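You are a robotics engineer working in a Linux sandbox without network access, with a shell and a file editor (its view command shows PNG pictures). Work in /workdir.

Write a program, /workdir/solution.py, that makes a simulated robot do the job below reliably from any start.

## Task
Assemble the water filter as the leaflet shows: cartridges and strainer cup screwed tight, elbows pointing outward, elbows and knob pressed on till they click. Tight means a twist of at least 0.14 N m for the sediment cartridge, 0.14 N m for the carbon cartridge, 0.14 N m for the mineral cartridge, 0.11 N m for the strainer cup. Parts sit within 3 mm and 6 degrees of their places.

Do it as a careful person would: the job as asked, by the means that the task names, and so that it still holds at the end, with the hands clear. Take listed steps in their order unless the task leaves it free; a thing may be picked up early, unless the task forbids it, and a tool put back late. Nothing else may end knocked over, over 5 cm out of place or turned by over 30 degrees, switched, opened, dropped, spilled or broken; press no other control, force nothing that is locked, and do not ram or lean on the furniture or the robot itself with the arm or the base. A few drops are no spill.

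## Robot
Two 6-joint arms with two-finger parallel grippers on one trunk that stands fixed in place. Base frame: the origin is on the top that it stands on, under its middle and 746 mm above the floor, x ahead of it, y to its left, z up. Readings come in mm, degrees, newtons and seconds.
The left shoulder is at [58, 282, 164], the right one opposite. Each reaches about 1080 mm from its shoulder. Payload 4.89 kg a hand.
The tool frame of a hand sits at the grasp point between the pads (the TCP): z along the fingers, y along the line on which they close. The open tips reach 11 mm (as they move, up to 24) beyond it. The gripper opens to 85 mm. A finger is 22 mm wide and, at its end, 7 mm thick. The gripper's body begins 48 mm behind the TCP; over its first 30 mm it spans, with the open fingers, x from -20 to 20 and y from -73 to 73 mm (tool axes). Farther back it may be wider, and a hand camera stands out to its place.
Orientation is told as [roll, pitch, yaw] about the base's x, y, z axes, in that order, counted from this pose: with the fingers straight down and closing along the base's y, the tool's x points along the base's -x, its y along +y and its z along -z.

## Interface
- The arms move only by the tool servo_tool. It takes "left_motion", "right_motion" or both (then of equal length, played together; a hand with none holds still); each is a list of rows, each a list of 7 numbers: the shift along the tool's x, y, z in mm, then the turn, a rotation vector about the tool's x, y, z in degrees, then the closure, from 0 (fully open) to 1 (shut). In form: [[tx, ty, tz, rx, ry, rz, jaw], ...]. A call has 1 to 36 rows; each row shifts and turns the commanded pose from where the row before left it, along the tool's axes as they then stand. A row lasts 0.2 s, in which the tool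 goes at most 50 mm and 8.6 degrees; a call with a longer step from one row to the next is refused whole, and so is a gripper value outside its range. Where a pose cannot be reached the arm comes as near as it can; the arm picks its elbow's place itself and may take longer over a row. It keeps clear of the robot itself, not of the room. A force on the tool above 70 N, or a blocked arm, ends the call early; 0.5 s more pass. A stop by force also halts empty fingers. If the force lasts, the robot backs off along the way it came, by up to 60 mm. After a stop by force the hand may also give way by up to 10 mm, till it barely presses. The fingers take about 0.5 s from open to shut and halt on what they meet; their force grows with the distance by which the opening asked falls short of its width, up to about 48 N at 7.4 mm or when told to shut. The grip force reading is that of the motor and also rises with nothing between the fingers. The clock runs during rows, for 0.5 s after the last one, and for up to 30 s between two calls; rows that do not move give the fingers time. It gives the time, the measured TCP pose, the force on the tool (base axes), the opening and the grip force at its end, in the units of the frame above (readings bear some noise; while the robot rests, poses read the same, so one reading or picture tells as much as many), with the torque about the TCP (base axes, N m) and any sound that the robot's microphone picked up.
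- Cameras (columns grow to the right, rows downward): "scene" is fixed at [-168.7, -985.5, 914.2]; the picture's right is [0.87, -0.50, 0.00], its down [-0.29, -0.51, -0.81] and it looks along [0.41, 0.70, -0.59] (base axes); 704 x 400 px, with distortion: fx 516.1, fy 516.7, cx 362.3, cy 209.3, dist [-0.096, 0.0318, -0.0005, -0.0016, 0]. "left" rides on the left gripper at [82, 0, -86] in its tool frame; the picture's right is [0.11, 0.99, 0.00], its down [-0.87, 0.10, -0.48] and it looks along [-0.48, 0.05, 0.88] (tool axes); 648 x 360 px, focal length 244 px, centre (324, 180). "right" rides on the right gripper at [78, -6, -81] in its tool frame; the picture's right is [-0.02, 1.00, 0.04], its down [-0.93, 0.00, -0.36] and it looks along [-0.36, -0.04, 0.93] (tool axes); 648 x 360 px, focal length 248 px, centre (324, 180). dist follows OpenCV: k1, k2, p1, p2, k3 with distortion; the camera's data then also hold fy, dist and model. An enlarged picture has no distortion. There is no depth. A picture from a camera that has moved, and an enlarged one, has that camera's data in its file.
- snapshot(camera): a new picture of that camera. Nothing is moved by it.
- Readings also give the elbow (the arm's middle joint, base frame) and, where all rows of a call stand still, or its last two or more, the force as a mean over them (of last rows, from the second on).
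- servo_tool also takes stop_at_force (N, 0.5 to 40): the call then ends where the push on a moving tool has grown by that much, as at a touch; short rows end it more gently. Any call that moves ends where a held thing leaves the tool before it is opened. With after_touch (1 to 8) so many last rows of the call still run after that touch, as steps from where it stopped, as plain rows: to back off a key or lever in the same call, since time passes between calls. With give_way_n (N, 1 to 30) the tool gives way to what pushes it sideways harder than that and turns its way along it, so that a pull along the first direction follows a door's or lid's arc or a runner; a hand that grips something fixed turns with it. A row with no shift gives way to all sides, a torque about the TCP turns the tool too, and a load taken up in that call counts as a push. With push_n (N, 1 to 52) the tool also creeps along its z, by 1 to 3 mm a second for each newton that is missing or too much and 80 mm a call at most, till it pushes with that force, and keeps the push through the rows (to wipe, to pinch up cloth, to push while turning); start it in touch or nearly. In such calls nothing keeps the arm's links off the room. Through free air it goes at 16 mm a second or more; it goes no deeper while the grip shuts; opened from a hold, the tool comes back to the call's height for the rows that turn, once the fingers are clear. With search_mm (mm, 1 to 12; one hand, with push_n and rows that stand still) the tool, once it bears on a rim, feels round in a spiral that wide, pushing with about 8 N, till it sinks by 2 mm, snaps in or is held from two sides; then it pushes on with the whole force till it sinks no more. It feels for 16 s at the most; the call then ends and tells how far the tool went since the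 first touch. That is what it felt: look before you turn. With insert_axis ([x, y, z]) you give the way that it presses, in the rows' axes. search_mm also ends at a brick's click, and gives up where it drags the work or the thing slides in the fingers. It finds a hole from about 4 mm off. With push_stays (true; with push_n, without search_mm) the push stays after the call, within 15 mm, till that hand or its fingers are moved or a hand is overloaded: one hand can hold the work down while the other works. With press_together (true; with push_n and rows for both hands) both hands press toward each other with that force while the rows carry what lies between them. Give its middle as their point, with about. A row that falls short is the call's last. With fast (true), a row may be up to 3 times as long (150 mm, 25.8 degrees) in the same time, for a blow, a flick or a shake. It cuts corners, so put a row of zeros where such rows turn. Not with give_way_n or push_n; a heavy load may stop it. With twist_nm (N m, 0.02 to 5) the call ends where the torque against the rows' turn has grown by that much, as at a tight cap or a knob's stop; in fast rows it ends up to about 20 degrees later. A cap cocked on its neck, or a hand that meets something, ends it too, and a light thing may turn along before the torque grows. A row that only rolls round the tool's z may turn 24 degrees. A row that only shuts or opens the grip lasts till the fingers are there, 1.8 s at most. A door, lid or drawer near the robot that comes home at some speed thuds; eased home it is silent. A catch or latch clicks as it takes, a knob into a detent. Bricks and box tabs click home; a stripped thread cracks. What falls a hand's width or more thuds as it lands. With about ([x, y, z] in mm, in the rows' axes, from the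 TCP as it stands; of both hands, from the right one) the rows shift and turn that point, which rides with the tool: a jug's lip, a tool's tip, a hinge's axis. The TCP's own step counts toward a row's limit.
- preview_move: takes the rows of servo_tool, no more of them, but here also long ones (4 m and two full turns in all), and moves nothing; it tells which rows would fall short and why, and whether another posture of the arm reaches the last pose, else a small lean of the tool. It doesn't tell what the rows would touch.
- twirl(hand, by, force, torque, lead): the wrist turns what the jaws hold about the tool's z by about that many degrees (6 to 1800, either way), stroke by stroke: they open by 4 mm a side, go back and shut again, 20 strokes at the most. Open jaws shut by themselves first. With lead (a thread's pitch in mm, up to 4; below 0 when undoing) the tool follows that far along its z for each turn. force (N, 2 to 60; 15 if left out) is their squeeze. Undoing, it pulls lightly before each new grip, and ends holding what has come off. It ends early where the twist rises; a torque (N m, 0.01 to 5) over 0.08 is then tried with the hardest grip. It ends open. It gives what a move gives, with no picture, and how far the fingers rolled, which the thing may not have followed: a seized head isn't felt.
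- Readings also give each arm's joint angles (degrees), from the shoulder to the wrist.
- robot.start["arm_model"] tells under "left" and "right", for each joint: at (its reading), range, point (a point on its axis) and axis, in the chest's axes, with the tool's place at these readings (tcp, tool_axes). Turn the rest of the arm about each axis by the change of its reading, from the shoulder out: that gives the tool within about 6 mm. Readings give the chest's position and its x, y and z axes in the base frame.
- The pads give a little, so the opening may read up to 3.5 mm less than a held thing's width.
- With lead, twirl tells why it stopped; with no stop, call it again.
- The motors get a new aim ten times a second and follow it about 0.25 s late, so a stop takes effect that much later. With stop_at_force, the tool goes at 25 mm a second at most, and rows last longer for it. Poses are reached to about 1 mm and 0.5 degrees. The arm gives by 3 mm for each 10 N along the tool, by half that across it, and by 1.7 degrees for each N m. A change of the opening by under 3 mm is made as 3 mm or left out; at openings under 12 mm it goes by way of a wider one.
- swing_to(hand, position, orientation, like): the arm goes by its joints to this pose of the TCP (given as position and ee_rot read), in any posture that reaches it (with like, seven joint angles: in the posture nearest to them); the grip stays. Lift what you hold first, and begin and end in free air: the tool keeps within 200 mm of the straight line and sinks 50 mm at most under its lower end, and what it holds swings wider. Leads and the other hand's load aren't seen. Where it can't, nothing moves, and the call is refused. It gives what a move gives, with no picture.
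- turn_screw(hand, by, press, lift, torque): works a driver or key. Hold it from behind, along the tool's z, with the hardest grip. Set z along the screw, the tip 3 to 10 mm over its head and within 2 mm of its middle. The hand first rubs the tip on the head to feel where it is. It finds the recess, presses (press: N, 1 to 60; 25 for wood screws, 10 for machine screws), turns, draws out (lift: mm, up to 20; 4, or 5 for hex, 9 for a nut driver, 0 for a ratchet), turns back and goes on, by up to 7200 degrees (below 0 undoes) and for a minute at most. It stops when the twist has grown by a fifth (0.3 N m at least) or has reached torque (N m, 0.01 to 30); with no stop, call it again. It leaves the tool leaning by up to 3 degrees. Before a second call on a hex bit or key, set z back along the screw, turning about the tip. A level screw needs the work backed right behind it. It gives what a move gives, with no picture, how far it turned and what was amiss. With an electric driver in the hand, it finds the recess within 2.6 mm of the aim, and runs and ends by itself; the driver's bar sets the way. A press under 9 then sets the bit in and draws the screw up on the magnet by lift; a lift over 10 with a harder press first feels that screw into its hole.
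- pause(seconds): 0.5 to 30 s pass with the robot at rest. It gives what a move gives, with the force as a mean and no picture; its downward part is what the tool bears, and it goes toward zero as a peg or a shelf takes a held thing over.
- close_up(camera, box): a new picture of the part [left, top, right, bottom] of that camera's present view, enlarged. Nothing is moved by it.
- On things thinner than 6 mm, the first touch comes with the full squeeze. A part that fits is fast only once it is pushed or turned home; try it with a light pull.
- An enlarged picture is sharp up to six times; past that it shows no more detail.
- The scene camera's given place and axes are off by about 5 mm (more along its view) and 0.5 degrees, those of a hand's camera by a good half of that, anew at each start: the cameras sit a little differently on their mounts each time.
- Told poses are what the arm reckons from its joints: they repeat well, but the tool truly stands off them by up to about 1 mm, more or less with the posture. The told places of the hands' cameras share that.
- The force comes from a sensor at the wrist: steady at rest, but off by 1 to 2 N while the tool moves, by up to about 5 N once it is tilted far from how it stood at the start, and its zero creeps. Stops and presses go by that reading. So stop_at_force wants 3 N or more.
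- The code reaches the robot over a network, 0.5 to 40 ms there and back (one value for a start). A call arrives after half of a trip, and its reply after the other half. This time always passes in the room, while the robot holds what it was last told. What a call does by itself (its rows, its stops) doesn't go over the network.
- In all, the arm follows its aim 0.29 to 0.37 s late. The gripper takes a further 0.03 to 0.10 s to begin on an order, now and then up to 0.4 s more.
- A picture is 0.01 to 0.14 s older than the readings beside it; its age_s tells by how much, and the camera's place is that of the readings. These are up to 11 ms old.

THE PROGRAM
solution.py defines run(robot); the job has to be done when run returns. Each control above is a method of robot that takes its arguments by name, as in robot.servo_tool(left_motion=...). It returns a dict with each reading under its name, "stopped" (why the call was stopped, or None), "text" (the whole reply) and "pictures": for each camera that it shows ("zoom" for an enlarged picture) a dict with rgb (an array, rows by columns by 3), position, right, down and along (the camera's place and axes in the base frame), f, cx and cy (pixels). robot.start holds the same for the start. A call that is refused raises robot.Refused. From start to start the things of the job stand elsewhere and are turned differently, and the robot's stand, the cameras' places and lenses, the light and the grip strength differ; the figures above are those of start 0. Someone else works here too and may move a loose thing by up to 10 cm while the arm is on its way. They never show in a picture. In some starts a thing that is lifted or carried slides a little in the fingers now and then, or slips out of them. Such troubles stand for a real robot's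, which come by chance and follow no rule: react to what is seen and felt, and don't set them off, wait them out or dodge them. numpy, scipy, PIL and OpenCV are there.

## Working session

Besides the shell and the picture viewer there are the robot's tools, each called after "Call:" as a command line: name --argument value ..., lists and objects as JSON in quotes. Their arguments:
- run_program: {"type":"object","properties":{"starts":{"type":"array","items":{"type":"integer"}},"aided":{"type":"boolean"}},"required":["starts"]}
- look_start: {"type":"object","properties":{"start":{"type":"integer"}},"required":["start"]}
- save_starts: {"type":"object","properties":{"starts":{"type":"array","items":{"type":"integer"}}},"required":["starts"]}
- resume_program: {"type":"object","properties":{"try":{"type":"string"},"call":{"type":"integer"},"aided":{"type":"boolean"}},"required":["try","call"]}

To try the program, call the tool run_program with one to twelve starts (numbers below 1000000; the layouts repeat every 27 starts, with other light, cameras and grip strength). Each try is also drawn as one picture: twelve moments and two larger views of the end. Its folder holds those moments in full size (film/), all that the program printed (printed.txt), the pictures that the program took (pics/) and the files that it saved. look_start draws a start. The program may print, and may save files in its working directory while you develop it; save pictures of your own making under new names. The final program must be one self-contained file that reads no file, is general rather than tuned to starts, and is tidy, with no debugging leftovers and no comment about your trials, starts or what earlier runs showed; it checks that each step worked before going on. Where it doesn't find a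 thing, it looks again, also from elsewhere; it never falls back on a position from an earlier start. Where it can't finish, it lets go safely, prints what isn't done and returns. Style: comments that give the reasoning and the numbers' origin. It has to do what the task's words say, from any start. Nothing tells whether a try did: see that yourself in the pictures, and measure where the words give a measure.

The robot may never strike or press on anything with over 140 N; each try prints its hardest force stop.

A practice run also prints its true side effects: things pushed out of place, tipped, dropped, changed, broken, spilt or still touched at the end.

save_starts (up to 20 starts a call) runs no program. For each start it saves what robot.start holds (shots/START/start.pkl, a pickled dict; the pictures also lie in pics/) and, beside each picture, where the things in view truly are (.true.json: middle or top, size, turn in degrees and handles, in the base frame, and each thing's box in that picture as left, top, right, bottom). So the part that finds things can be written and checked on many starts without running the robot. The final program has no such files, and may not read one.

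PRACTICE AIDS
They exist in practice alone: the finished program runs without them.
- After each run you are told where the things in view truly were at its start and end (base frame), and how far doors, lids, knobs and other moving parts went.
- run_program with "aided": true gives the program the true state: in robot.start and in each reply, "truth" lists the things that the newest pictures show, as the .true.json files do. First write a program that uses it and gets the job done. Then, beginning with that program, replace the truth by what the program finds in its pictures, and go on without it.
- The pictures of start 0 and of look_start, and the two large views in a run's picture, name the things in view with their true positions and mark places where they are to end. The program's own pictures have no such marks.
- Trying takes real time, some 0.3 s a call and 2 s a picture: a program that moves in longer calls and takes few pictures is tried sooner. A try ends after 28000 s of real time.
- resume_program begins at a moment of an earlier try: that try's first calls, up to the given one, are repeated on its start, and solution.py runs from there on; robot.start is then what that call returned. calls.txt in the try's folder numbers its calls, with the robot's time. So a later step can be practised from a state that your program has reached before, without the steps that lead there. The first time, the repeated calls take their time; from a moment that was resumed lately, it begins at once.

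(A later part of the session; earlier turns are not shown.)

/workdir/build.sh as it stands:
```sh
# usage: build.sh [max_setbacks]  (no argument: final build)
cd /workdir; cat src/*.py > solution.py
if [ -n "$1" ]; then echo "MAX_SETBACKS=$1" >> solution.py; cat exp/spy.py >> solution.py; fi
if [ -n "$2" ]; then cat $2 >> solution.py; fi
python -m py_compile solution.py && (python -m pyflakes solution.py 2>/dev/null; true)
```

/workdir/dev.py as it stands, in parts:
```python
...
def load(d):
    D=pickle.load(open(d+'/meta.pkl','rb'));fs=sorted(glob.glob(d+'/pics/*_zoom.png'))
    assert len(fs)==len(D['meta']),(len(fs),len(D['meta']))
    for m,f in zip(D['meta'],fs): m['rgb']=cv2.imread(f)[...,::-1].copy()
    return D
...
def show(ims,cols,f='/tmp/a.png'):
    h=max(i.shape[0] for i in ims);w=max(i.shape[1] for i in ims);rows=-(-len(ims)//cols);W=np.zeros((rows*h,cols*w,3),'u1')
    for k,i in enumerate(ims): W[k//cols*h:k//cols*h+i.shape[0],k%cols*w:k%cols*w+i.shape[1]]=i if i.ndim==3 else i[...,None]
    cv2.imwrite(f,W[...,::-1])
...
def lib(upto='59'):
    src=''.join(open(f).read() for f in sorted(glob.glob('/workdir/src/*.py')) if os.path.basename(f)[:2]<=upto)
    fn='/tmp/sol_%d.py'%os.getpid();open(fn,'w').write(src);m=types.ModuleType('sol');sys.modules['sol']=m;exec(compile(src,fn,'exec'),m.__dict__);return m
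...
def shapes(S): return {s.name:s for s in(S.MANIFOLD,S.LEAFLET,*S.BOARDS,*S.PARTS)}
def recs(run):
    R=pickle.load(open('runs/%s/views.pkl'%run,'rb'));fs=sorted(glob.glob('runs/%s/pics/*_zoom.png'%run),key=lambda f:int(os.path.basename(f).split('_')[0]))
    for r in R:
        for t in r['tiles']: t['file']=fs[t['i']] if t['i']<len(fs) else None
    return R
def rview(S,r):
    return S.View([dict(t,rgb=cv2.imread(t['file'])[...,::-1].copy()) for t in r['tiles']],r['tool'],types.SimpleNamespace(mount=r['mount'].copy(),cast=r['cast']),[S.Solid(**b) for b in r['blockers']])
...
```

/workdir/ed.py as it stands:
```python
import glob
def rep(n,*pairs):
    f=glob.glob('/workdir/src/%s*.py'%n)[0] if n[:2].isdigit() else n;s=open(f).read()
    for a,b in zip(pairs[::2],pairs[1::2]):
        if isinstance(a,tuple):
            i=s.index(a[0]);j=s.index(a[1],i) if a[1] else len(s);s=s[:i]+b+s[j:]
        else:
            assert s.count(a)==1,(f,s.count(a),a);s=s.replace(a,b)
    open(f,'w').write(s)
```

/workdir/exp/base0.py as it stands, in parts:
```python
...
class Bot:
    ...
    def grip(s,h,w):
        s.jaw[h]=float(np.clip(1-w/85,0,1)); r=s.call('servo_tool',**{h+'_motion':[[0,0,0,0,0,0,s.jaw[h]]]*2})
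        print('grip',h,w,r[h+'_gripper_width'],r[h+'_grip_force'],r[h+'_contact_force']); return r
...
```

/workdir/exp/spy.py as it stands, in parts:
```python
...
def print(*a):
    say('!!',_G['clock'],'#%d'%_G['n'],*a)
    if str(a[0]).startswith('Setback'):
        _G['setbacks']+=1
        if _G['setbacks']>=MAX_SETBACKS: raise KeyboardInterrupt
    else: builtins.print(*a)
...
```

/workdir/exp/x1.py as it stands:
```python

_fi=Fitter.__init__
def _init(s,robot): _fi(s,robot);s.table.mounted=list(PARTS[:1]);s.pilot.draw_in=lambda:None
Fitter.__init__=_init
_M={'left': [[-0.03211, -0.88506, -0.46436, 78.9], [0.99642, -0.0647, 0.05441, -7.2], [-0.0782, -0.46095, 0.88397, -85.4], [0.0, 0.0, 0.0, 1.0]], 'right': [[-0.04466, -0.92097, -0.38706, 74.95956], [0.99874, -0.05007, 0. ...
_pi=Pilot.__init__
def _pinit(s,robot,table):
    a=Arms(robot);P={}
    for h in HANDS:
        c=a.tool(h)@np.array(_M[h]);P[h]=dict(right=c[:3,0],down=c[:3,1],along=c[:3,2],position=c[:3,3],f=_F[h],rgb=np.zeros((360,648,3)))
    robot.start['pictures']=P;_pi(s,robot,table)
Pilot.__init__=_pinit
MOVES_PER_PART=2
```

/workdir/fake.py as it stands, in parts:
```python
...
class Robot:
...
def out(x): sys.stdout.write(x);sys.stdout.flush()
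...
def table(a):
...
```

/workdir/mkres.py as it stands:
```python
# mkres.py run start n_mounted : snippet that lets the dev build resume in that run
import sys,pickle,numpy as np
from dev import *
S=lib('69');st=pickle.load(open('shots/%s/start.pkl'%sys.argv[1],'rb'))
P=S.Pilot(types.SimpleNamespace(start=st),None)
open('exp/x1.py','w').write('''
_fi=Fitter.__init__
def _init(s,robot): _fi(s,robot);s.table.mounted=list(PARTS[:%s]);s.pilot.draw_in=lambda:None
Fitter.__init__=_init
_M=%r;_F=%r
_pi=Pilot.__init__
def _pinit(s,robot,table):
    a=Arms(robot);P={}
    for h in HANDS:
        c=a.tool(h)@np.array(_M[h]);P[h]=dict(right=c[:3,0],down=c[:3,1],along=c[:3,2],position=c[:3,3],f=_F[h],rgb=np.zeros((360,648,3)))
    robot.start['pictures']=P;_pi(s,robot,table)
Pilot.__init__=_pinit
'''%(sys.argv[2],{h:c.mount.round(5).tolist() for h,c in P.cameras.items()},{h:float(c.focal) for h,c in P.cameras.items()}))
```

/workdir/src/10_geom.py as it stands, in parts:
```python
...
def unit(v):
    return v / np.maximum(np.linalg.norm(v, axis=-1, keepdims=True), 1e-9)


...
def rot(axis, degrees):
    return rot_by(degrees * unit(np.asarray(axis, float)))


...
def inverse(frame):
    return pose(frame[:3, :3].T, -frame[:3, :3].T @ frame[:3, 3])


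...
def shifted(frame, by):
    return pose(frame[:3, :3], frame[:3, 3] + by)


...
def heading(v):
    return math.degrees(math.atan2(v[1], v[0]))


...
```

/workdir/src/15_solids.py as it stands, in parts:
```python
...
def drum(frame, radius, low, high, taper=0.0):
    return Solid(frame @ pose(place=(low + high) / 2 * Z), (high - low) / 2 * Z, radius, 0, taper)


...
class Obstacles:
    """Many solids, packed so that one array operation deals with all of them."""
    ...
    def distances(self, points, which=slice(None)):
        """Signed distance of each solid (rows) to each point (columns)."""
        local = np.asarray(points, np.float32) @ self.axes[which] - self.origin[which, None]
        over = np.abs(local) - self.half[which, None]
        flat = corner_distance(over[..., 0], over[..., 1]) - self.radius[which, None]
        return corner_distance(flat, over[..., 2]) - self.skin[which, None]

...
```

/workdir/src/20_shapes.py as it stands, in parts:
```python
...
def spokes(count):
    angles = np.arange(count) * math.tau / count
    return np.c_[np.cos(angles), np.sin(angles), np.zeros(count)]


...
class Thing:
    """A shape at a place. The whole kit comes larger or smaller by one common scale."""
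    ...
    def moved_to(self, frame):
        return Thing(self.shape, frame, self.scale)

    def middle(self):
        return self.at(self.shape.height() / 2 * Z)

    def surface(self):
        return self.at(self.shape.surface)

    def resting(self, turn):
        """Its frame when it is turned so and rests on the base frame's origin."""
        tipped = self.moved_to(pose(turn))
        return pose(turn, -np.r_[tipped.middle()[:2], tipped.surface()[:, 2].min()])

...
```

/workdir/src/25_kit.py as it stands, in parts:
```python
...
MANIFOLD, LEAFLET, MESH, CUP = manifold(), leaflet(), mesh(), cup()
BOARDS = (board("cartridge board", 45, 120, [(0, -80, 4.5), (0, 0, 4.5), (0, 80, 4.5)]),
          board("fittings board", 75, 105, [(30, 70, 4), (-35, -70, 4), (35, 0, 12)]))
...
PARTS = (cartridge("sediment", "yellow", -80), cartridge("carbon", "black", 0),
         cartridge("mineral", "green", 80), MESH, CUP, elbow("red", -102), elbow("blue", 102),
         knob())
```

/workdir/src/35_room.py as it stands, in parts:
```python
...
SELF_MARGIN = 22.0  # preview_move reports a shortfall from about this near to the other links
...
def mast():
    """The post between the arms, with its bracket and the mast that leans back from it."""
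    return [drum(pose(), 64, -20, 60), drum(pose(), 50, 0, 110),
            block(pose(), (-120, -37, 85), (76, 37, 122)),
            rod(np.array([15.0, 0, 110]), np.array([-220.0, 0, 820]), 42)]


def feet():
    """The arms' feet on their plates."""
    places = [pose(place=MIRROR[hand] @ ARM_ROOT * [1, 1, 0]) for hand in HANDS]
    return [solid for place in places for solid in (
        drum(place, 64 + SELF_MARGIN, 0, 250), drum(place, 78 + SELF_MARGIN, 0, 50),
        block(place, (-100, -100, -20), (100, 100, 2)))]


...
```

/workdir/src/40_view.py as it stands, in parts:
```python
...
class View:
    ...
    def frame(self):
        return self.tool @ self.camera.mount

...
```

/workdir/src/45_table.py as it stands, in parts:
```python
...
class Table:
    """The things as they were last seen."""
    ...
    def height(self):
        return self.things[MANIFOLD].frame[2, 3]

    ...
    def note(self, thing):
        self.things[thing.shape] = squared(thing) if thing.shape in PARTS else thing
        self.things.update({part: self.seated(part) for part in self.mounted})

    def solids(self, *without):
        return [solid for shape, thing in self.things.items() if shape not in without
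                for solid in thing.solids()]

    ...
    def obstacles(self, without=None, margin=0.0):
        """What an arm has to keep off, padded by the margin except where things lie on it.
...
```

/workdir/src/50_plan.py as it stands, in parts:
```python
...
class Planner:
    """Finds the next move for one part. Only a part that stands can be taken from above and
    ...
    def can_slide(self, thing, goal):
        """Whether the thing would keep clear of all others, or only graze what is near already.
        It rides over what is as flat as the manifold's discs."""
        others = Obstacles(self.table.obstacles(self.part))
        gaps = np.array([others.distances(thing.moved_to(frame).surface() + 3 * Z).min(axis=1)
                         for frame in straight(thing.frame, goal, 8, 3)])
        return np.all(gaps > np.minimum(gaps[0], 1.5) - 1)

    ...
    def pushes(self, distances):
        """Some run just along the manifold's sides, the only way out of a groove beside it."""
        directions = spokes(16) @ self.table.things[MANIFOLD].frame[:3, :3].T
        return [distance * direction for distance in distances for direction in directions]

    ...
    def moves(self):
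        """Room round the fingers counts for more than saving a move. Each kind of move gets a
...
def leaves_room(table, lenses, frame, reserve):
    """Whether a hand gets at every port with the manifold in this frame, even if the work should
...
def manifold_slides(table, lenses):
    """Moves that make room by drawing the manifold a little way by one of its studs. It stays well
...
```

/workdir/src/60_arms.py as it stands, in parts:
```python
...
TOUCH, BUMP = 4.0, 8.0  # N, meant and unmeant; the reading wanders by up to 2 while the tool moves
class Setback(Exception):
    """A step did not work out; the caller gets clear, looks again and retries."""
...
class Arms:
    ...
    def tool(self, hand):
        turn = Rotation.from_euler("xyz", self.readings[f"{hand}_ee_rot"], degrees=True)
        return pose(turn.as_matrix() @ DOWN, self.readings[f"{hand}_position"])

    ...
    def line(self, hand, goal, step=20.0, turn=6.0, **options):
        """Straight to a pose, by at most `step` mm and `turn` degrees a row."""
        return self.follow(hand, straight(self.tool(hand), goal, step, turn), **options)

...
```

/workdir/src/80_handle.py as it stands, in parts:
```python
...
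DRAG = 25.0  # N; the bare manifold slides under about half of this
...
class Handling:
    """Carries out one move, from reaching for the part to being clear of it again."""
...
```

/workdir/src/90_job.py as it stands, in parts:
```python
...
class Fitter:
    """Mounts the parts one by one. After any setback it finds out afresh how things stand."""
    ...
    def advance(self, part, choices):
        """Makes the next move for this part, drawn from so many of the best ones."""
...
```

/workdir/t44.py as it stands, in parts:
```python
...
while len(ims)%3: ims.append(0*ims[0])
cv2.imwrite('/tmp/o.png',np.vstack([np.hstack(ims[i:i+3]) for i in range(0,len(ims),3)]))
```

```bash
cd /workdir && grep -v "^    #.* n[0-9]* \[.*F\[.*w85" runs/063_start612/log.txt | sed -e 's/\.0\([] ]\)/\1/g; s/-0\([] ]\)/0\1/g; s/^ *//' | grep -v "^search" | cut -c1-200 | tail -75
```

```text
#25 472 l n13 [465.1 77 305.3] [10.7 -1 142.7] F[0.5 -0.5 -0.5] Mz0.00 w59.2/0 
#29 476 l n13 [400 74.8 343.4] [-2.2 13.3 80.1] F[0.5 -1 0.1] Mz-0.03 w59.2/0 
calibrate mani [387.3 41.8 15.3] lean0 ERR[0.3 -0.2 0.6] yaw0 s0.968/0.966 q v7
#33 480 l n16 [388.5 36.9 358.8] [-3.5 -16.7 -1.7] F[0.7 -1 0.7] Mz0.04 w59.2/0 
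#36 483 l n9 [421.6 131.2 392.6] [-11.9 -13 -23.1] F[0.4 -1.5 0.2] Mz0.00 w59.2/0 
leaflet leaf [523 72.8 124.1] lean0 ERR[-0.4 -0.2 0.6] yaw-0.6 s1.000/1.591 q0.49 v9
#39 488 l n19 [346.8 128.2 349.2] [5.2 -10.6 80.1] F[0.5 0 0.5] Mz0.03 w59.2/0 
#47 491 l n11 [441 313.1 318.4] [18.9 18.8 89.8] F[0.8 -0.3 0.4] Mz-0.04 w59.2/0 
#55 494 l n9 [322 290.1 347.1] [-2.8 13.5 79.9] F[1.3 -0.7 0.1] Mz-0.05 w59.2/0 
#63 498 l n17 [199 434.9 469.9] [37.7 0.3 0.3] F[0.4 1 0.2] Mz0.07 w59.2/0 
calibrate mani [387.5 42.4 15.3] lean0 ERR[0.5 0.4 0.6] yaw0.4 s0.968/0.966 q v19
#119 569 l n16 [195.1 333.3 252.2] [7.2 -3.4 81.6] F[0.5 0.2 0.3] Mz0.01 w59.2/0 
#122 574 l n19 [197 499 218.3] [4.3 37.5 85.2] F[0.9 -1.2 0.7] Mz-0.08 w59.2/0 
#125 578 l n16 [147.9 307.9 248.3] [10.1 0.6 12.8] F[1.1 -0.4 0.1] Mz0.02 w59.2/0 
close carb [149.2 369.3 15.5] lean90.1 ERR[0.2 0.3 1.5] 0.1 w115 q0.29 v25
#128 583 l n8 [191.5 238 262.4] [-6.8 -4.9 -1.9] F[0.3 -0.8 -0.3] Mz0.01 w59.2/0 
#131 587 l n16 [273.4 190.5 261.5] [7.4 -2.7 81.4] F[0.4 0.5 -0.1] Mz0.00 w59.2/0 
#134 590 l n12 [289.7 352.3 227.5] [-3.4 38.5 65.7] F[1.5 -1 1] Mz-0.14 w59.2/0 
close mine [228.3 227.6 22.6] lean90.5 ERR[0.3 0.6 -0.4] -0.5 w263 q0.38 v28
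#137 598 l n17 [199 434.6 469.5] [38 -0.1 0.4] F[-0.1 1.2 0.4] Mz0.01 w59.2/0 
close mesh [496.6 -112.2 7.1] lean0 ERR[0.6 0.8 1.1] 0 w143 q0.25 v31
close stra [377.1 -241.6 17.3] lean91.9 ERR[0.1 0.4 1.3] -0.1 w316 q0.38 v34
close red  [409.1 -192.8 11.8] lean94.2 ERR[1 0.3 1.2] 0.2 w326 q0.44 v37
close blue [492.5 -163.9 2.2] lean93.9 ERR[0.4 -0.2 0.6] -0.1 w251 q0.34 v40
close flow [263.6 -259.7 13.9] lean0 ERR[0.6 0.3 1.9] 0 w242 q0.45 v43
MOVE 673 #182 carbon cartridge right 35 slide [128.7 365.1 15.6] lean 90 slant 25>25 w0.0/0.0
#184 706 l n10 [181.6 353.1 469.8] [37.7 0.1 -35.1] F[-0.5 0.2 1.2] Mz-0.02 w59.2/0 
#185 707 r n2 [312.2 -404 218.1] [-8.7 32.4 -83.4] F[0.4 -1.1 1.2] Mz-0.02 w0.0/33 
#187 715 r n34 [189.3 297.5 187.2] [0.2 -25.2 -179.7] F[-1 -0.2 0.6] Mz-0.04 w0.0/33 
#188 720 r n13 stop=8 [189.3 297.2 86.4] [0.2 -25.2 -179.8] F[-1.6 -0.6 0.9] Mz-0.06 w0.0/33 
inspect carb [149.7 369.8 15.3] lean90.2 ERR[0.7 0.8 1.3] 0.2 q0.33 v44
#190 721 r n3 [187 297.2 80.3] [-0.1 -24.6 -178.7] F[-1.1 -0.7 0.2] Mz-0.07 w0.0/33 
#191 725 r n16 stop=8 [164 298.1 30.9] [0.2 -25.3 -179.3] F[-1 0.2 1.6] Mz0.01 w0.0/33 
#192 726 r n2 [164 298.1 30.9] [0.2 -25.3 -179.3] F[-0.8 0 1.3] Mz-0.01 w0.0/32 
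#193 728 r n24 stop=8 [163.7 312.2 30.8] [0.5 -25.3 -179.3] F[-0.5 0 0.5] Mz-0.02 w0.0/33 : F
#194 730 r n17 stop=8 [164.1 312.8 31] [0.7 -25.3 -179.3] F[-0.4 -1.2 0.8] Mz-0.05 w0.0/33 : F
#195 731 r n2 [164 312.5 31.2] [0.3 -25.1 -179.5] F[-1.1 -1.2 0.6] Mz-0.04 w0.0/33 
#196 733 r n8 [190.7 313.3 89.7] [0.3 -25.1 -179.6] F[-1.7 0.2 0.8] Mz-0.01 w0.0/33 
#197 735 r n8 [190.7 312.7 199.2] [0.3 -25.1 -179.6] F[-1.1 -0.5 0.8] Mz-0.06 w0.0/33 
SURVEY 735.1 #197 q v44
#199 743 r n36 [217.9 -433.3 465.4] [-37.2 2.4 1.6] F[0.6 0.3 0.3] Mz-0.08 w0.0/34 
#200 745 r n4 [200.7 -435.8 468.4] [-37.8 0.4 0] F[-0.2 0.7 0.5] Mz-0.01 w0.0/32 
#202 748 l n14 [344.9 37.9 348.1] [-4.2 13.4 -0.7] F[0.3 0.1 0] Mz0.00 w59.2/0 
find_manifold mani [387.4 41.7 15.3] lean0 ERR[0.4 -0.3 0.6] yaw0 s0.968/0.966 q0.48 v45
#206 755 l n16 [338.4 127.3 348.9] [5.4 -10.4 80.2] F[-0.1 0 0.2] Mz0.01 w59.2/0 
#214 758 l n11 [433.3 312.1 319.2] [18.5 18.8 89.5] F[1 -0.5 0.1] Mz-0.06 w59.2/0 
#222 761 l n9 [314.1 288.8 346.9] [-2.3 13.4 80.1] F[0.8 -0.9 0.2] Mz-0.03 w59.2/0 
#230 765 l n17 [198.7 434.9 469.5] [37.7 0 0.1] F[0 1 0.2] Mz0.03 w59.2/0 
#232 771 r n27 [344 -51.6 360.8] [-10 -15.8 -81.1] F[0.3 -0.1 0.6] Mz-0.02 w0.0/33 
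#240 774 r n11 [442.9 -241.2 324.1] [-23.5 14 -86.8] F[-1.3 -0.5 0.8] Mz-0.11 w0.0/33 
#248 777 r n9 [319.9 -217.6 354.4] [-2.8 8.9 -80.9] F[-0.1 0.1 1.2] Mz-0.03 w0.0/33 
#256 811 r n17 [200 -434.6 470.1] [-38.2 0 0.2] F[0 -0.1 0.8] Mz-0.03 w0.0/33 
#258 815 l n16 [195.9 337.4 252.5] [7.1 -3 81.7] F[0.5 0.1 0] Mz0.03 w59.2/0 
#261 820 l n21 [199.2 503.9 219.7] [4.5 37.4 85] F[1 -1.1 0.7] Mz-0.10 w59.2/0 
#264 824 l n16 [150.2 311.6 248.7] [10.2 0.4 13] F[0.5 0.2 0] Mz0.02 w59.2/0 
close carb [149.7 373.9 15.6] lean90.3 ERR[-0.3 -0.1 1.6] 0.3 w95 q0.27 v54
MOVE 824 #265 carbon cartridge right 35 slide [129.4 369.6 15.9] lean 90 slant 25>25 w0.0/0.0
#267 858 l n12 [182.2 352.1 470.2] [38.1 0.1 -34.7] F[-0.3 -0.2 0.8] Mz0.02 w59.2/0 
#268 858 r n2 [200 -434.6 470.1] [-38.2 -0.1 0.2] F[0.1 0.5 1] Mz-0.02 w0.0/34 
#270 865 r n30 [188.5 300.9 229.6] [0.1 -24.9 -179.9] F[-0.5 -0.7 1] Mz-0.05 w0.0/33 
#271 872 r n16 stop=8 [188.6 301.3 93.5] [0.1 -24.9 180] F[-1.2 0.4 0.7] Mz0.01 w0.0/33 
inspect carb [150.2 374.5 15.3] lean90.2 ERR[0.2 0.5 1.3] 0.2 q0.32 v55
#273 873 r n3 [187.6 301.7 85.4] [0.1 -24.9 -179] F[-1.1 0.4 0.9] Mz0.02 w0.0/33 
#274 877 r n16 stop=8 [164.2 303.1 34.4] [-0.6 -25.2 -178.7] F[-0.9 -0.2 1.5] Mz-0.02 w0.0/33 
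#275 878 r n2 [164.2 303.1 34.5] [-0.6 -25.2 -178.7] F[-1 -0.4 1.2] Mz-0.04 w0.0/33 
#276 880 r n24 stop=8 [164 313.5 35] [-0.6 -25.2 -179.2] F[-1.8 -0.9 1.2] Mz-0.03 w0.0/33 : F
#277 881 r n19 stop=8 [164 313.7 34.9] [-0.5 -25.2 -179.1] F[-0.7 -1 1.2] Mz-0.02 w0.0/33 : F
#278 882 r n2 [164 313.6 35] [-0.6 -25.1 -179.2] F[-0.9 -0.8 0.5] Mz-0.03 w0.0/33 
#279 884 r n8 [191.4 312.9 93.2] [-0.6 -25.1 -179.2] F[-0.5 0 0.4] Mz-0.03 w0.0/33 
#280 887 r n8 [190.5 313.7 200.2] [-0.6 -25.1 -179.2] F[-0.8 -0.1 0.6] Mz-0.04 w0.0/33 
#282 895 r n36 [216.1 -431.6 469.5] [-37.6 2.2 1.5] F[0.1 0.5 0.5] Mz-0.03 w0.0/34 
#283 896 r n4 [199.3 -434.2 472] [-38.1 0.3 0] F[0.8 0.7 0.2] Mz-0.10 w0.0/33 
#285 899 l n10 [199 434.7 469.6] [37.9 0 -0.1] F[0.2 0.8 0.6] Mz0.04 w59.2/0 
!! 899 #285 Not done: carbon cartridge, mineral cartridge, mesh strainer, strainer cup, red elbow, blue elbow, flow knob.
END 899 real 1082 setbacks 0
```

```bash
cd /workdir && export OMP_NUM_THREADS=1 OPENBLAS_NUM_THREADS=1; python - <<'EOF'
from ed import rep
rep('35','''def feet():
    """The arms' feet on their plates."""''','''def feet(margin=SELF_MARGIN):
    """The arms' feet, padded by the margin, on their plates."""''',
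'drum(place, 64 + SELF_MARGIN, 0, 250), drum(place, 78 + SELF_MARGIN, 0, 50),','drum(place, 64 + margin, 0, 250), drum(place, 78 + margin, 0, 50),')
rep('50','''        others = Obstacles(self.table.obstacles(self.part))
        gaps =''','''        others = Obstacles(self.table.obstacles(self.part) + mast() + feet(0))
        gaps =''',
'''        others = Obstacles(self.table.solids(self.part, *BOARDS) + mast())
        yield from''','''        others = Obstacles(self.table.solids(self.part, *BOARDS) + mast() + feet(0))
        yield from''')
EOF
cat > t45.py <<'EOF'
from dev import *
S=lib('99');from sol import *
SH=shapes(S)
for tb in pickle.load(open('runs/%s/tabs.pkl'%sys.argv[1],'rb'))[:1]:
    T=Table();T.surveyed=True;T.things={SH[k]:Thing(SH[k],*v) for k,v in tb['things'].items()};T.mounted=[SH[k] for k in tb['mounted']]
    p=SH[tb['part']];t=T.things[p]
    print(t.middle(),t.frame[:3,2],'h',T.height(),'low',t.surface()[:,2].min(),Obstacles(feet(0)).distances(t.surface()).min(1))
    P=Planner(T,tb['lens'],p);t0=time.process_time()
    print([(int(np.linalg.norm(v)),int(heading(v))) for v in P.pushes((12,25,45,80)) if P.can_slide(t,shifted(t.frame,v))])
    for m in itertools.islice(P.moves(),4):
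        print(m.kind,m.hand,m.swivel,(m.goal-t.frame)[:3,3],m.grip.tool(t.frame)[:3,3],time.process_time()-t0)
EOF
python t45.py 063_start612
```

```text
[149.23 369.31  15.46] [ 0.38  0.93 -0.  ] h -8.36066001793104 low -8.360660017927596 [ 14.39   0.39  -9.95 673.92 659.92 632.95]
[(11, -89), (11, -67), (12, -44), (12, -22), (12, 0), (12, 22), (12, 45), (11, 67), (11, -112), (24, -89), (24, -67), (25, -44), (25, -22), (25, 0), (25, 22), (25, 45), (24, 67), (24, -112), (44, -89), (45, -22), (45, 0), (45, 22), (45, 45), (44, 67), (45, -112), (80, 0), (80, 22), (80, 45), (79, 67), (79, -112)]
slide right 0 [ -4.52 -11.12   0.  ] [187.19 428.65  25.3 ] 80.90430629000001
slide right 35 [ -4.52 -11.12   0.  ] [187.19 428.65  25.3 ] 80.98322613100001
slide right 35 [ 9.42 23.16  0.  ] [134.99 300.29  30.3 ] 93.598696454
slide right 35 [ 4.52 11.12  0.  ] [128.51 302.93  30.3 ] 98.034205656
```

```bash
cd /workdir && export OMP_NUM_THREADS=1 OPENBLAS_NUM_THREADS=1; python - <<'EOF'
from ed import rep
rep('50','''    yaws = (180, 90, -90, 0)
    for lean, aside, height, yaw in itertools.product(leans, (0, 7, -7), heights, yaws):''','''    asides = (0, 7, -7, 15, -15) if np.ptp(points[:, 1]) > 42 else (0, 7, -7)
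    for lean, aside, height, yaw in itertools.product(leans, asides, heights, (180, 90, -90, 0)):''')
EOF
python t45.py 063_start612
```

```text
[149.23 369.31  15.46] [ 0.38  0.93 -0.  ] h -8.36066001793104 low -8.360660017927596 [ 14.39   0.39  -9.95 673.92 659.92 632.95]
[(11, -89), (11, -67), (12, -44), (12, -22), (12, 0), (12, 22), (12, 45), (11, 67), (11, -112), (24, -89), (24, -67), (25, -44), (25, -22), (25, 0), (25, 22), (25, 45), (24, 67), (24, -112), (44, -89), (45, -22), (45, 0), (45, 22), (45, 45), (44, 67), (45, -112), (80, 0), (80, 22), (80, 45), (79, 67), (79, -112)]
slide right 35 [ 75.34 185.27   0.  ] [142.4  297.28  30.3 ] 44.856211136
slide right 35 [30.14 74.11  0.  ] [142.4  297.28  30.3 ] 64.080272044
slide right 35 [16.95 41.69  0.  ] [142.4  297.28  30.3 ] 102.966854506
slide right 35 [-30.14 -74.11   0.  ] [194.6  425.62  30.3 ] 112.10738935799999
```

```bash
cd /workdir && export OMP_NUM_THREADS=1 OPENBLAS_NUM_THREADS=1; cat > drop4.py <<'EOF'
# parts that rolled against an arm's foot or the post
from fake import *
def robot(): return mast()+[s for i,s in enumerate(feet(0)) if i%3<2]
def settle(T,t,O):
    while O.distances(t.surface()).min()>0.5: t=t.moved_to(shifted(t.frame,-0.4*Z))
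    return t
def glide(T,t,d,n,deflect):
    O=Obstacles(T.obstacles(t.shape)+robot());ok=lambda m:O.distances(m.surface()).min()>-0.15;hit=False
    for _ in range(int(n)):
        for a in (0,15,-15)[:7 if deflect else 1]:
            m=t.moved_to(shifted(t.frame,rot(Z,a)@d/np.cos(np.radians(a))))
            if ok(m): t=settle(T,m,O);break
        else: hit=True;break
    return t,hit
def case(n):
    d=np.random.default_rng(n);L=str(d.integers(27));T=table(L);k=[0,1,2,3,4,7][n%6];p=PARTS[k];f='/tmp/slid%s.npy'%L
    if not os.path.exists(f): np.save(f,T.things[MANIFOLD].frame if leaves_room(T,lens,T.things[MANIFOLD].frame,3) else next(manifold_slides(T,lens)).goal)
    T.note(T.things[MANIFOLD].moved_to(np.load(f)))
    T.mounted=list(PARTS[:k]);t=T.things[p];T.note(t);O=Obstacles(T.obstacles(p)+robot())
    while True:
        c=np.array([60,420*np.sign(t.middle()[1]),0]) if d.random()<.7 else np.zeros(3)
        src=t.middle()*[1,1,0]+d.uniform(-100,100,3)*[1,1,0];way=unit(c-src)
        turn=rot(Z,heading(way)+180*d.integers(2))@rot(X,90)
        m=t.moved_to(shifted(t.resting(turn),c-115*way+np.cross(way,Z)*d.uniform(-.25,.25)*p.height()+(T.height()+.3)*Z))
        if O.distances(m.surface()).min()<0.1: continue
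        m,hit=glide(T,m,way,100,False);T.note(m);return T,p
_s=Handling.slide
def slide(s,thing):
    _s(s,thing);v=(s.move.goal-thing.frame)[:3,3];s.table.surveyed=True;out('%d@%d'%(np.linalg.norm(v),heading(v)))
    if s.part is not MANIFOLD: s.table.note(glide(s.table,thing,unit(v),np.linalg.norm(v)-3,True)[0])
Handling.slide=slide
if __name__=='__main__':
  for n in (range(*map(int,sys.argv[1].split('-'))) if '-' in sys.argv[1] else map(int,sys.argv[1:])):
    T,p=case(n);R=Robot();F=Fitter(R);F.table.__dict__=T.__dict__;G['p']=None
    out('%d %s'%(n,T.things[p].middle()[:2].round().astype(int)));G['t']=t0=time.process_time()
    try:
        for _ in range(6):
            F.advance(p,0)
            if p in F.table.mounted: out(' ok');break
        else: out(' LOOP')
    except Setback as e: out(' FAIL '+p.name[:4])
    out(' %.0fs\n'%(time.process_time()-t0))
EOF
(python drop4.py 0-18 > /tmp/d4.txt 2>&1 &) ; sleep 570; cat /tmp/d4.txt
```

```text
0 [123 335] se:R35SLIDE[53s]200@-128LsL ok 58s
1 [69 53] ca:LSLIDE[137s]11@-37LSLIDE[123s]11@119LSLIDE[125s]11@119
```

```bash
sleep 575; cat /tmp/d4.txt
```

```text
0 [123 335] se:R35SLIDE[53s]200@-128LsL ok 58s
1 [69 53] ca:LSLIDE[137s]11@-37LSLIDE[123s]11@119LSLIDE[125s]11@119LSLIDE[144s]11@-37LSLIDE[62s]80@119Ls LOOP 594s
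2 [129 342] mi:R35SLIDE[76s]80@-128LlLsL ok 85s
3 [ 106 -348] FAIL mesh 29s
4 [ 147 -383] st:LSLIDE[83s]11@159L35SLIDE[80s]12@137L35SLIDE[77s]12@137LSLIDE[85s]11@159
```

```bash
sleep 575; cat /tmp/d4.txt
```

```text
0 [123 335] se:R35SLIDE[53s]200@-128LsL ok 58s
1 [69 53] ca:LSLIDE[137s]11@-37LSLIDE[123s]11@119LSLIDE[125s]11@119LSLIDE[144s]11@-37LSLIDE[62s]80@119Ls LOOP 594s
2 [129 342] mi:R35SLIDE[76s]80@-128LlLsL ok 85s
3 [ 106 -348] FAIL mesh 29s
4 [ 147 -383] st:LSLIDE[83s]11@159L35SLIDE[80s]12@137L35SLIDE[77s]12@137LSLIDE[85s]11@159L35SLIDE[77s]12@-87LSLIDE[78s]12@-110 LOOP 481s
5 [ 51 -60] fl:L35lRsR ok 6s
6 [132 347] se:R35SLIDE[82s]45@-127Ls!4.0[10s]L ok 95s
7 [82 40] ca:R35l[13s]RsR ok 16s
8 [58 66] mi:LSLIDE[71s]45@114LsL ok 75s
9 [ 38 -62] me:L35SLIDE[22s]11@30L35SLIDE[28s]11@120RSLIDE[26s]12@165L35SLIDE[29s]12@52L35SLIDE[26s]11@142L35SLIDE[27s]11@142 LOOP 160s
10 [ 150 -387] st:LSLIDE[79s]12@-90
```

```bash
cd /workdir && export OMP_NUM_THREADS=1 OPENBLAS_NUM_THREADS=1; pkill -f drop4.py; python - <<'EOF'
from ed import rep
rep('50','''    asides = (0, 7, -7, 15, -15) if np.ptp(points[:, 1]) > 42 else (0, 7, -7)
''','''    asides = (0, 7, -7, 18, -18) if np.ptp(points[:, 1]) > 28 else (0, 7, -7)  # 7 mm of overlap
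''',
('''    def pushes(self, distances):''','''    def nudges'''),
'''    def pushes(self, distances):
        """Some run just along the manifold's sides, the only way out of a groove beside it. None
        takes the part out toward the table's edges, beyond where the first scans reach."""
        base, middle = self.table.things[MANIFOLD].frame, self.table.things[self.part].middle()
        for distance, direction in itertools.product(distances, spokes(16) @ base[:3, :3].T):
            x, y, _ = middle + distance * direction - base[1, 3] * Y
            if (x > 20 or direction[0] > 0) and (abs(y) < 450 or y * direction[1] < 0):
                yield distance * direction

''')
rep('80','''            for _ in range(2):
                self.pilot.line(self.hand, self.move.goal @ inverse(self.held.frame), step=2,
                                turn=1, stop_at_force=DRAG if self.part is MANIFOLD else BUMP)
''','''            tool = self.move.goal @ inverse(self.held.frame)
            for _ in range(2):
                reply = self.pilot.line(self.hand, tool, step=2, turn=1,
                                        stop_at_force=DRAG if self.part is MANIFOLD else BUMP)
        if reply["stopped"]:
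            raise Setback(f"the {self.part.name} does not slide that way")
''')
EOF
awk 'length>100' src/*.py; python t45.py 063_start612; python mkres.py 612 1; cat >> exp/x1.py <<'EOF'
MOVES_PER_PART=6
_m=Handling.mount
def _mount(s,t): _m(s,t);raise KeyboardInterrupt
Handling.mount=_mount
EOF
sh build.sh 4 exp/x1.py
```

```text
[149.23 369.31  15.46] [ 0.38  0.93 -0.  ] h -8.36066001793104 low -8.360660017927596 [ 14.39   0.39  -9.95 673.92 659.92 632.95]
[(11, -89), (11, -67), (12, -44), (12, -22), (12, 0), (12, 22), (12, 45), (11, 67), (11, -112), (24, -89), (24, -67), (25, -44), (25, -22), (25, 0), (25, 22), (25, 45), (24, 67), (24, -112), (44, -89), (45, -22), (45, 0), (45, 22), (45, 45), (44, 67), (45, -112), (80, 0), (80, 22), (80, 45), (79, 67), (79, -112)]
slide right 35 [56.2  56.93  0.  ] [115.23 300.98  30.3 ] 45.502340498
slide right 35 [30.14 74.11  0.  ] [145.18 296.15  30.3 ] 52.703288417
slide right 35 [31.61 32.02  0.  ] [115.23 300.98  30.3 ] 86.694593149
slide right 35 [16.95 41.69  0.  ] [145.18 296.15  30.3 ] 89.741710793
```

Call:
resume_program --try "061_start612" --call 281 --aided true

```text
start 612: the program ran to its end; ended at 1247 s after 521 calls; force stops 0; side effects: none; picture: runs/064_start612/film.png
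truly, at the start (base frame, mm): filter manifold middle [387.0, 41.0, 15.0], turned -90.0 degrees; mesh strainer middle [496.0, -113.0, 6.0], turned 12.0 degrees; sediment cartridge middle [341.0, 223.0, 19.0], turned -142.0 degrees; carbon cartridge middle [380.0, 329.0, 23.0], turned 27.0 degrees; mineral cartridge middle [228.0, 227.0, 23.0], turned 85.0 degrees; strainer cup middle [377.0, -242.0, 16.0], turned -35.0 degrees; red elbow middle [413.0, -195.0, 10.0], turned 160.0 degrees; blue elbow middle [497.0, -162.0, 1.0], turned 18.0 degrees; flow knob middle [263.0, -260.0, 12.0], turned 175.0 degrees; fittings board middle [352.0, -193.0, -1.0], turned -91.0 degrees; water filter leaflet middle [619.0, 82.0, 124.0], turned -84.0 degrees; cartridge board middle [284.0, 283.0, -1.0], turned -74.0 degrees
truly, at the end (base frame, mm): filter manifold middle [387.0, 42.0, 15.0], turned -90.0 degrees; mesh strainer middle [496.0, -113.0, 6.0], turned 12.0 degrees; sediment cartridge middle [414.0, 119.0, 80.0], turned 32.0 degrees; carbon cartridge middle [173.0, 426.0, 14.0], turned 168.0 degrees; mineral cartridge middle [228.0, 227.0, 23.0], turned 85.0 degrees; strainer cup middle [377.0, -242.0, 16.0], turned -35.0 degrees; red elbow middle [413.0, -195.0, 10.0], turned 160.0 degrees; blue elbow middle [497.0, -162.0, 1.0], turned 18.0 degrees; flow knob middle [263.0, -260.0, 12.0], turned 175.0 degrees; cartridge board middle [284.0, 284.0, -1.0], turned -74.0 degrees
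```

```bash
cd /workdir; awk '/^MOVE/{p=1} /^SURVEY/{p=0} p||/close carb/||/^!!/||/^END/' runs/064_start612/log.txt | sed -e 's/\.0\([] ]\)/\1/g; s/-0\([] ]\)/0\1/g; s/^ *//' | cut -c1-170
```

```text
close carb [149 368.9 15.6] lean90.3 ERR[0 -0.1 1.6] 0.3 w100 q0.26 v25
MOVE 674 #182 carbon cartridge right 35 slide [185.7 376.2 15.9] lean 90 slant 25>25 w0.0/0.0
#184 707 l n10 [181.9 352.7 469.9] [38.2 -0.1 -35] F[-0.1 0.4 1.1] Mz0.00 w59.2/0 
#185 708 r n2 [310.8 -403.5 219.2] [-9 32.3 -83.7] F[-0.8 -0.3 0.7] Mz-0.09 w0.0/33 
#187 715 r n30 [134 280.8 189.3] [0.2 -24.7 135] F[-0.2 -0.6 0.8] Mz-0.07 w0.0/34 
#188 720 r n13 stop=8 [135 281.6 89.1] [0.2 -24.8 134.9] F[-1.3 -0.7 0.1] Mz-0.10 w0.0/34 
inspect carb [149.3 368 15.6] lean90.3 ERR[0.3 -1 1.6] 0.3 q0.34 v44
#190 721 r n3 [131.4 282.8 79.2] [-0.4 -24.9 135.1] F[-0.7 -0.9 -0.2] Mz-0.09 w0.0/33 
#191 725 r n16 stop=8 [114.4 300.3 31] [0.4 -25.2 135.3] F[-0.6 -1.5 1.1] Mz-0.12 w0.0/34 
#192 726 r n2 [114.4 300.3 31.1] [0.4 -25.2 135.3] F[-0.4 -1.7 1.3] Mz-0.12 w0.0/32 
#193 734 r n36 stop=8 [165 351.3 31.3] [0.4 -25.2 135.3] F[-0.9 -1.9 0.4] Mz-0.12 w0.0/33 
#194 736 r n7 stop=8 [172.2 358.4 30.1] [0.4 -25.2 135.3] F[-0.7 -0.7 0.9] Mz-0.08 w0.0/33 
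#195 737 r n3 stop=8 [170.8 357.8 31.2] [0.4 -25.2 135.3] F[-0.7 -1.3 0.7] Mz-0.11 w0.0/33 
#196 738 r n2 [170.8 357.8 31.2] [0.4 -25.2 135.3] F[-0.5 -1 0.6] Mz-0.09 w0.0/33 
#197 740 r n8 [190.3 339 90.3] [0.4 -25.2 135.3] F[-1.9 -0.3 0.6] Mz-0.11 w0.0/33 
#198 743 r n8 [190 338.4 200.1] [0.4 -25.2 135.3] F[-0.3 -0.3 0.6] Mz-0.05 w0.0/33 
close carb [175.9 429 15.4] lean90 ERR[-0.1 0 1.4] 0 w122 q0.25 v54
MOVE 831 #266 carbon cartridge left 0 put [200 100 -8.3] lean 0 slant 54>38 w47.4/59.4
#267 845 l n2 [207.8 465.9 248.6] [-4.3 15.9 49.8] F[0.8 -0.1 0.3] Mz-0.03 w59.2/0 
#269 850 l n21 [212.1 529.6 190.3] [-23.7 -50.1 -84.1] F[0.5 0.1 1.2] Mz-0.02 w59.2/0 
#270 856 l n15 stop=8 [212.7 529.4 65.1] [-23.8 -50 -84.1] F[1.1 -0.7 1.4] Mz-0.10 w59.2/0 
inspect carb [175.9 429.7 15.4] lean91.3 ERR[-0.1 0.7 1.4] 1.3 q0.29 v55
MOVE 856 #272 carbon cartridge left 0 put [200 100 -8.3] lean 0 slant 61>30 w47.4/59.4
#273 858 l n2 [212.7 529.4 65.1] [-23.8 -50 -84.1] F[1.3 -0.4 1.1] Mz-0.11 w59.2/0 
#275 864 l n25 stop=8 [203.3 539.1 54.3] [-0.6 61.2 74.9] F[1.6 -1.4 0.6] Mz-0.20 w59.2/0 
inspect carb [176.5 430.5 15.3] lean89.6 ERR[0.5 1.5 1.3] -0.4 q0.39 v56
#278 866 l n3 [200 531.2 52.3] [0.9 59.5 77.9] F[1.1 -0.4 1.3] Mz-0.10 w59.2/0 
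#279 869 l n16 stop=8 [189 484.7 26.9] [-0.1 59.6 76.5] F[0.7 -0.5 1] Mz-0.05 w59.2/0 
#280 871 l n2 [189 484.9 26.9] [-0.1 59.6 76.5] F[0.6 -0.9 1.3] Mz-0.06 w45.2/50 
#281 872 l n8 stop=8 [189.2 484.2 34.3] [-0.1 59.7 76.7] F[0.7 -1.6 3.3] Mz-0.03 w45.2/49 : F
#282 874 l n2 [189.4 484.7 34.1] [-0.1 59.7 76.7] F[0.9 -0.9 1] Mz-0.09 w59.7/0 
#283 876 l n8 [202.3 538.9 66.9] [-0.1 59.7 76.7] F[1.1 -0.7 0.6] Mz-0.12 w59.7/0 
!! 875.9 #283 Setback: stopped in row 4 (left hand): the force on the tool changed by as much as was asked; the commanded pose now lies on the row's line, as far along as
#284 878 l n9 [201.6 538.6 200.3] [-0.1 59.7 76.7] F[0.5 -0.3 0.5] Mz-0.04 w59.7/0 
close carb [176.2 427.6 15.3] lean89.7 ERR[0.2 -0.4 1.3] -0.3 w125 q0.25 v66
MOVE 957 #349 carbon cartridge left 0 put [200 100 -8.3] lean 0 slant 61>30 w47.4/59.4
#350 972 l n2 [209 464.3 250.4] [-4.3 16 49.9] F[0.8 0.2 -0.4] Mz-0.02 w59.7/0 
#352 974 l n10 [209.7 534.4 189.7] [28.1 56.5 101.9] F[0.5 -0.5 1.4] Mz-0.04 w59.7/0 
#353 981 l n16 stop=8 [209.8 533.9 56.6] [28.1 56.6 101.8] F[1 -0.1 1.7] Mz-0.07 w59.7/0 
inspect carb [177 428.6 15.2] lean89.6 ERR[1 0.6 1.2] -0.4 q0.39 v67
#356 982 l n3 [208.8 527.2 51.3] [28.1 56.6 101.8] F[0.6 0.1 1] Mz-0.01 w59.7/0 
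#357 986 l n16 stop=8 [191.7 483 23.8] [27.6 56.3 100.9] F[1.1 -0.3 1.5] Mz-0.09 w59.7/0 
#358 987 l n2 [191.5 482.6 24.1] [27.6 56.3 100.9] F[1.6 0.7 1.7] Mz-0.09 w46.1/49 
#359 989 l n8 stop=8 [192.6 482.8 38.3] [26.9 55.9 100.9] F[3.6 -0.9 -0.8] Mz0.08 w46.1/50 : F
#360 990 l n2 [191.8 483 37.8] [27.4 56.3 100.8] F[0.5 -0.2 0.6] Mz-0.02 w59.2/0 
#361 992 l n8 [212.1 535.4 70.3] [27.4 56.3 100.8] F[1 -1.1 0.8] Mz-0.13 w59.2/0 
!! 992 #361 Setback: stopped in row 5 (left hand): the force on the tool changed by as much as was asked; the commanded pose now lies on the row's line, as far along as t
#362 994 l n9 [212.1 535.2 199.5] [27.4 56.3 100.8] F[0.6 -0.3 0.8] Mz-0.05 w59.2/0 
close carb [175.1 425.7 15.3] lean89.8 ERR[0.1 -0.3 1.3] -0.2 w128 q0.27 v77
MOVE 1074 #427 carbon cartridge left -60 put [200 100 -8.3] lean 0 slant 68>23 w47.4/59.4
#429 1096 r n29 [116.2 -547.7 470.4] [-37.8 -0.1 -59.9] F[-1.2 -0.1 0.7] Mz0.01 w0.0/33 
#430 1098 l n2 [207.2 462.6 249.4] [-4.3 15.8 49.5] F[0.6 -0.6 -0.1] Mz-0.03 w59.2/0 
#432 1100 l n10 [205.7 541.4 189.1] [35.2 63.3 111.3] F[0.6 -0.5 1.6] Mz-0.02 w59.2/0 
#433 1107 l n16 stop=8 [205.9 540.8 47.8] [34.9 63.2 111.1] F[1 -1 2.1] Mz-0.11 w59.2/0 
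inspect carb [175.9 427.3 15.2] lean89.6 ERR[0.9 1.3 1.2] -0.4 q0.43 v78
#436 1108 l n3 [204.8 534.2 43.6] [34.1 62.9 109.8] F[0.5 -0.1 1.6] Mz-0.02 w59.2/0 
#437 1112 l n16 stop=8 [189.9 484.9 24.9] [34.8 62.5 111] F[1.3 -0.1 1.5] Mz-0.12 w59.2/0 
#438 1114 l n2 [189.9 485.1 24.9] [35.3 62.7 111.4] F[1.2 -0.5 1.2] Mz-0.14 w46.1/50 
#439 1116 l n8 stop=8 [191.3 485.5 37.9] [34.2 62.3 111] F[5.2 -0.5 -0.4] Mz0.10 w46.1/50 : F
#440 1117 l n2 [190.1 484.9 39] [35 62.6 111.2] F[0.9 -0.8 1.3] Mz-0.09 w60.0/0 
#441 1119 l n8 [208 542.5 63.1] [35 62.6 111.2] F[1 -0.8 0.8] Mz-0.10 w60.0/0 
!! 1118.9 #441 Setback: stopped in row 5 (left hand): the force on the tool changed by as much as was asked; the commanded pose now lies on the row's line, as far along a
#442 1121 l n9 [207.5 542.5 200] [35 62.6 111.2] F[1 -0.1 0.5] Mz-0.09 w60.0/0 
close carb [174.7 424.8 15.3] lean89.9 ERR[-0.3 -0.2 1.3] -0.1 w125 q0.27 v88
MOVE 1206 #509 carbon cartridge left 0 put [200 100 -8.3] lean 0 slant 47>53 w47.4/55.4
#510 1227 l n2 [206.9 461 249.9] [-3.9 16 49.5] F[0.7 -0.1 0.3] Mz-0.04 w56.0/0 
#512 1229 l n9 [225.7 509.4 190.4] [35.8 31.9 100.4] F[0.8 -0.2 0.8] Mz-0.03 w56.0/0 
#513 1235 l n14 stop=8 [226 509.8 75.6] [35.7 31.9 100.3] F[0.9 -0.3 0.6] Mz-0.05 w56.0/0 
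inspect carb [175.3 425.3 15.3] lean89.6 ERR[0.3 0.3 1.3] -0.4 q0.43 v89
#516 1236 l n3 [220.8 504.6 69.2] [35.8 31.2 100.9] F[1 0.4 0.7] Mz-0.01 w56.0/0 
#517 1240 l n16 stop=8 [193.6 475.9 31.1] [36 31.5 100.5] F[0.8 0.3 1.2] Mz-0.02 w56.0/0 
#518 1242 l n2 [193.7 476.1 31] [36.2 31.7 100.6] F[0.7 0.1 1.1] Mz-0.01 w46.1/50 
#519 1243 l n8 stop=8 [194.1 476.2 37] [35.9 31.6 100.3] F[0.8 0.2 0.6] Mz-0.01 w46.1/50 : F
#520 1244 l n2 [194.2 476.2 36.9] [35.9 31.6 100.3] F[0.7 0.2 0.6] Mz0.00 w56.0/0 
#521 1246 l n8 [225.9 509.9 81.6] [35.9 31.6 100.3] F[0.7 -0.1 0] Mz-0.04 w56.0/0 
!! 1246.5 #521 Setback: stopped in row 3 (left hand): the force on the tool changed by as much as was asked; the commanded pose now lies on the row's line, as far along a
END 1246.5 real 1176 setbacks 4
```

```bash
cd /workdir && export OMP_NUM_THREADS=1 OPENBLAS_NUM_THREADS=1; python - <<'EOF'
from dev import *
S=lib('69');R=recs('064_start612')
ims=[]
for i in (52,53,54,55,56,89):
    v=rview(S,R[i]);im=v.rgb;k=min(540/im.shape[1],400/im.shape[0]);im=cv2.resize(im,None,fx=k,fy=k);im=(255*(im/255)**.55).astype('u1');cv2.putText(im,str(i),(5,20),0,.7,(255,255,0),2);ims.append(im);print(i,(R[i]['tool']@R[i]['mount'])[:3,3])
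show(ims,3,'/tmp/o.png')
EOF
```

```text
52 [224.72 308.55 332.31]
53 [233.67 548.34 333.31]
54 [174.71 428.38 353.15]
55 [231.11 643.62  58.76]
56 [217.81 575.67 163.29]
89 [285.37 490.56 173.23]
```

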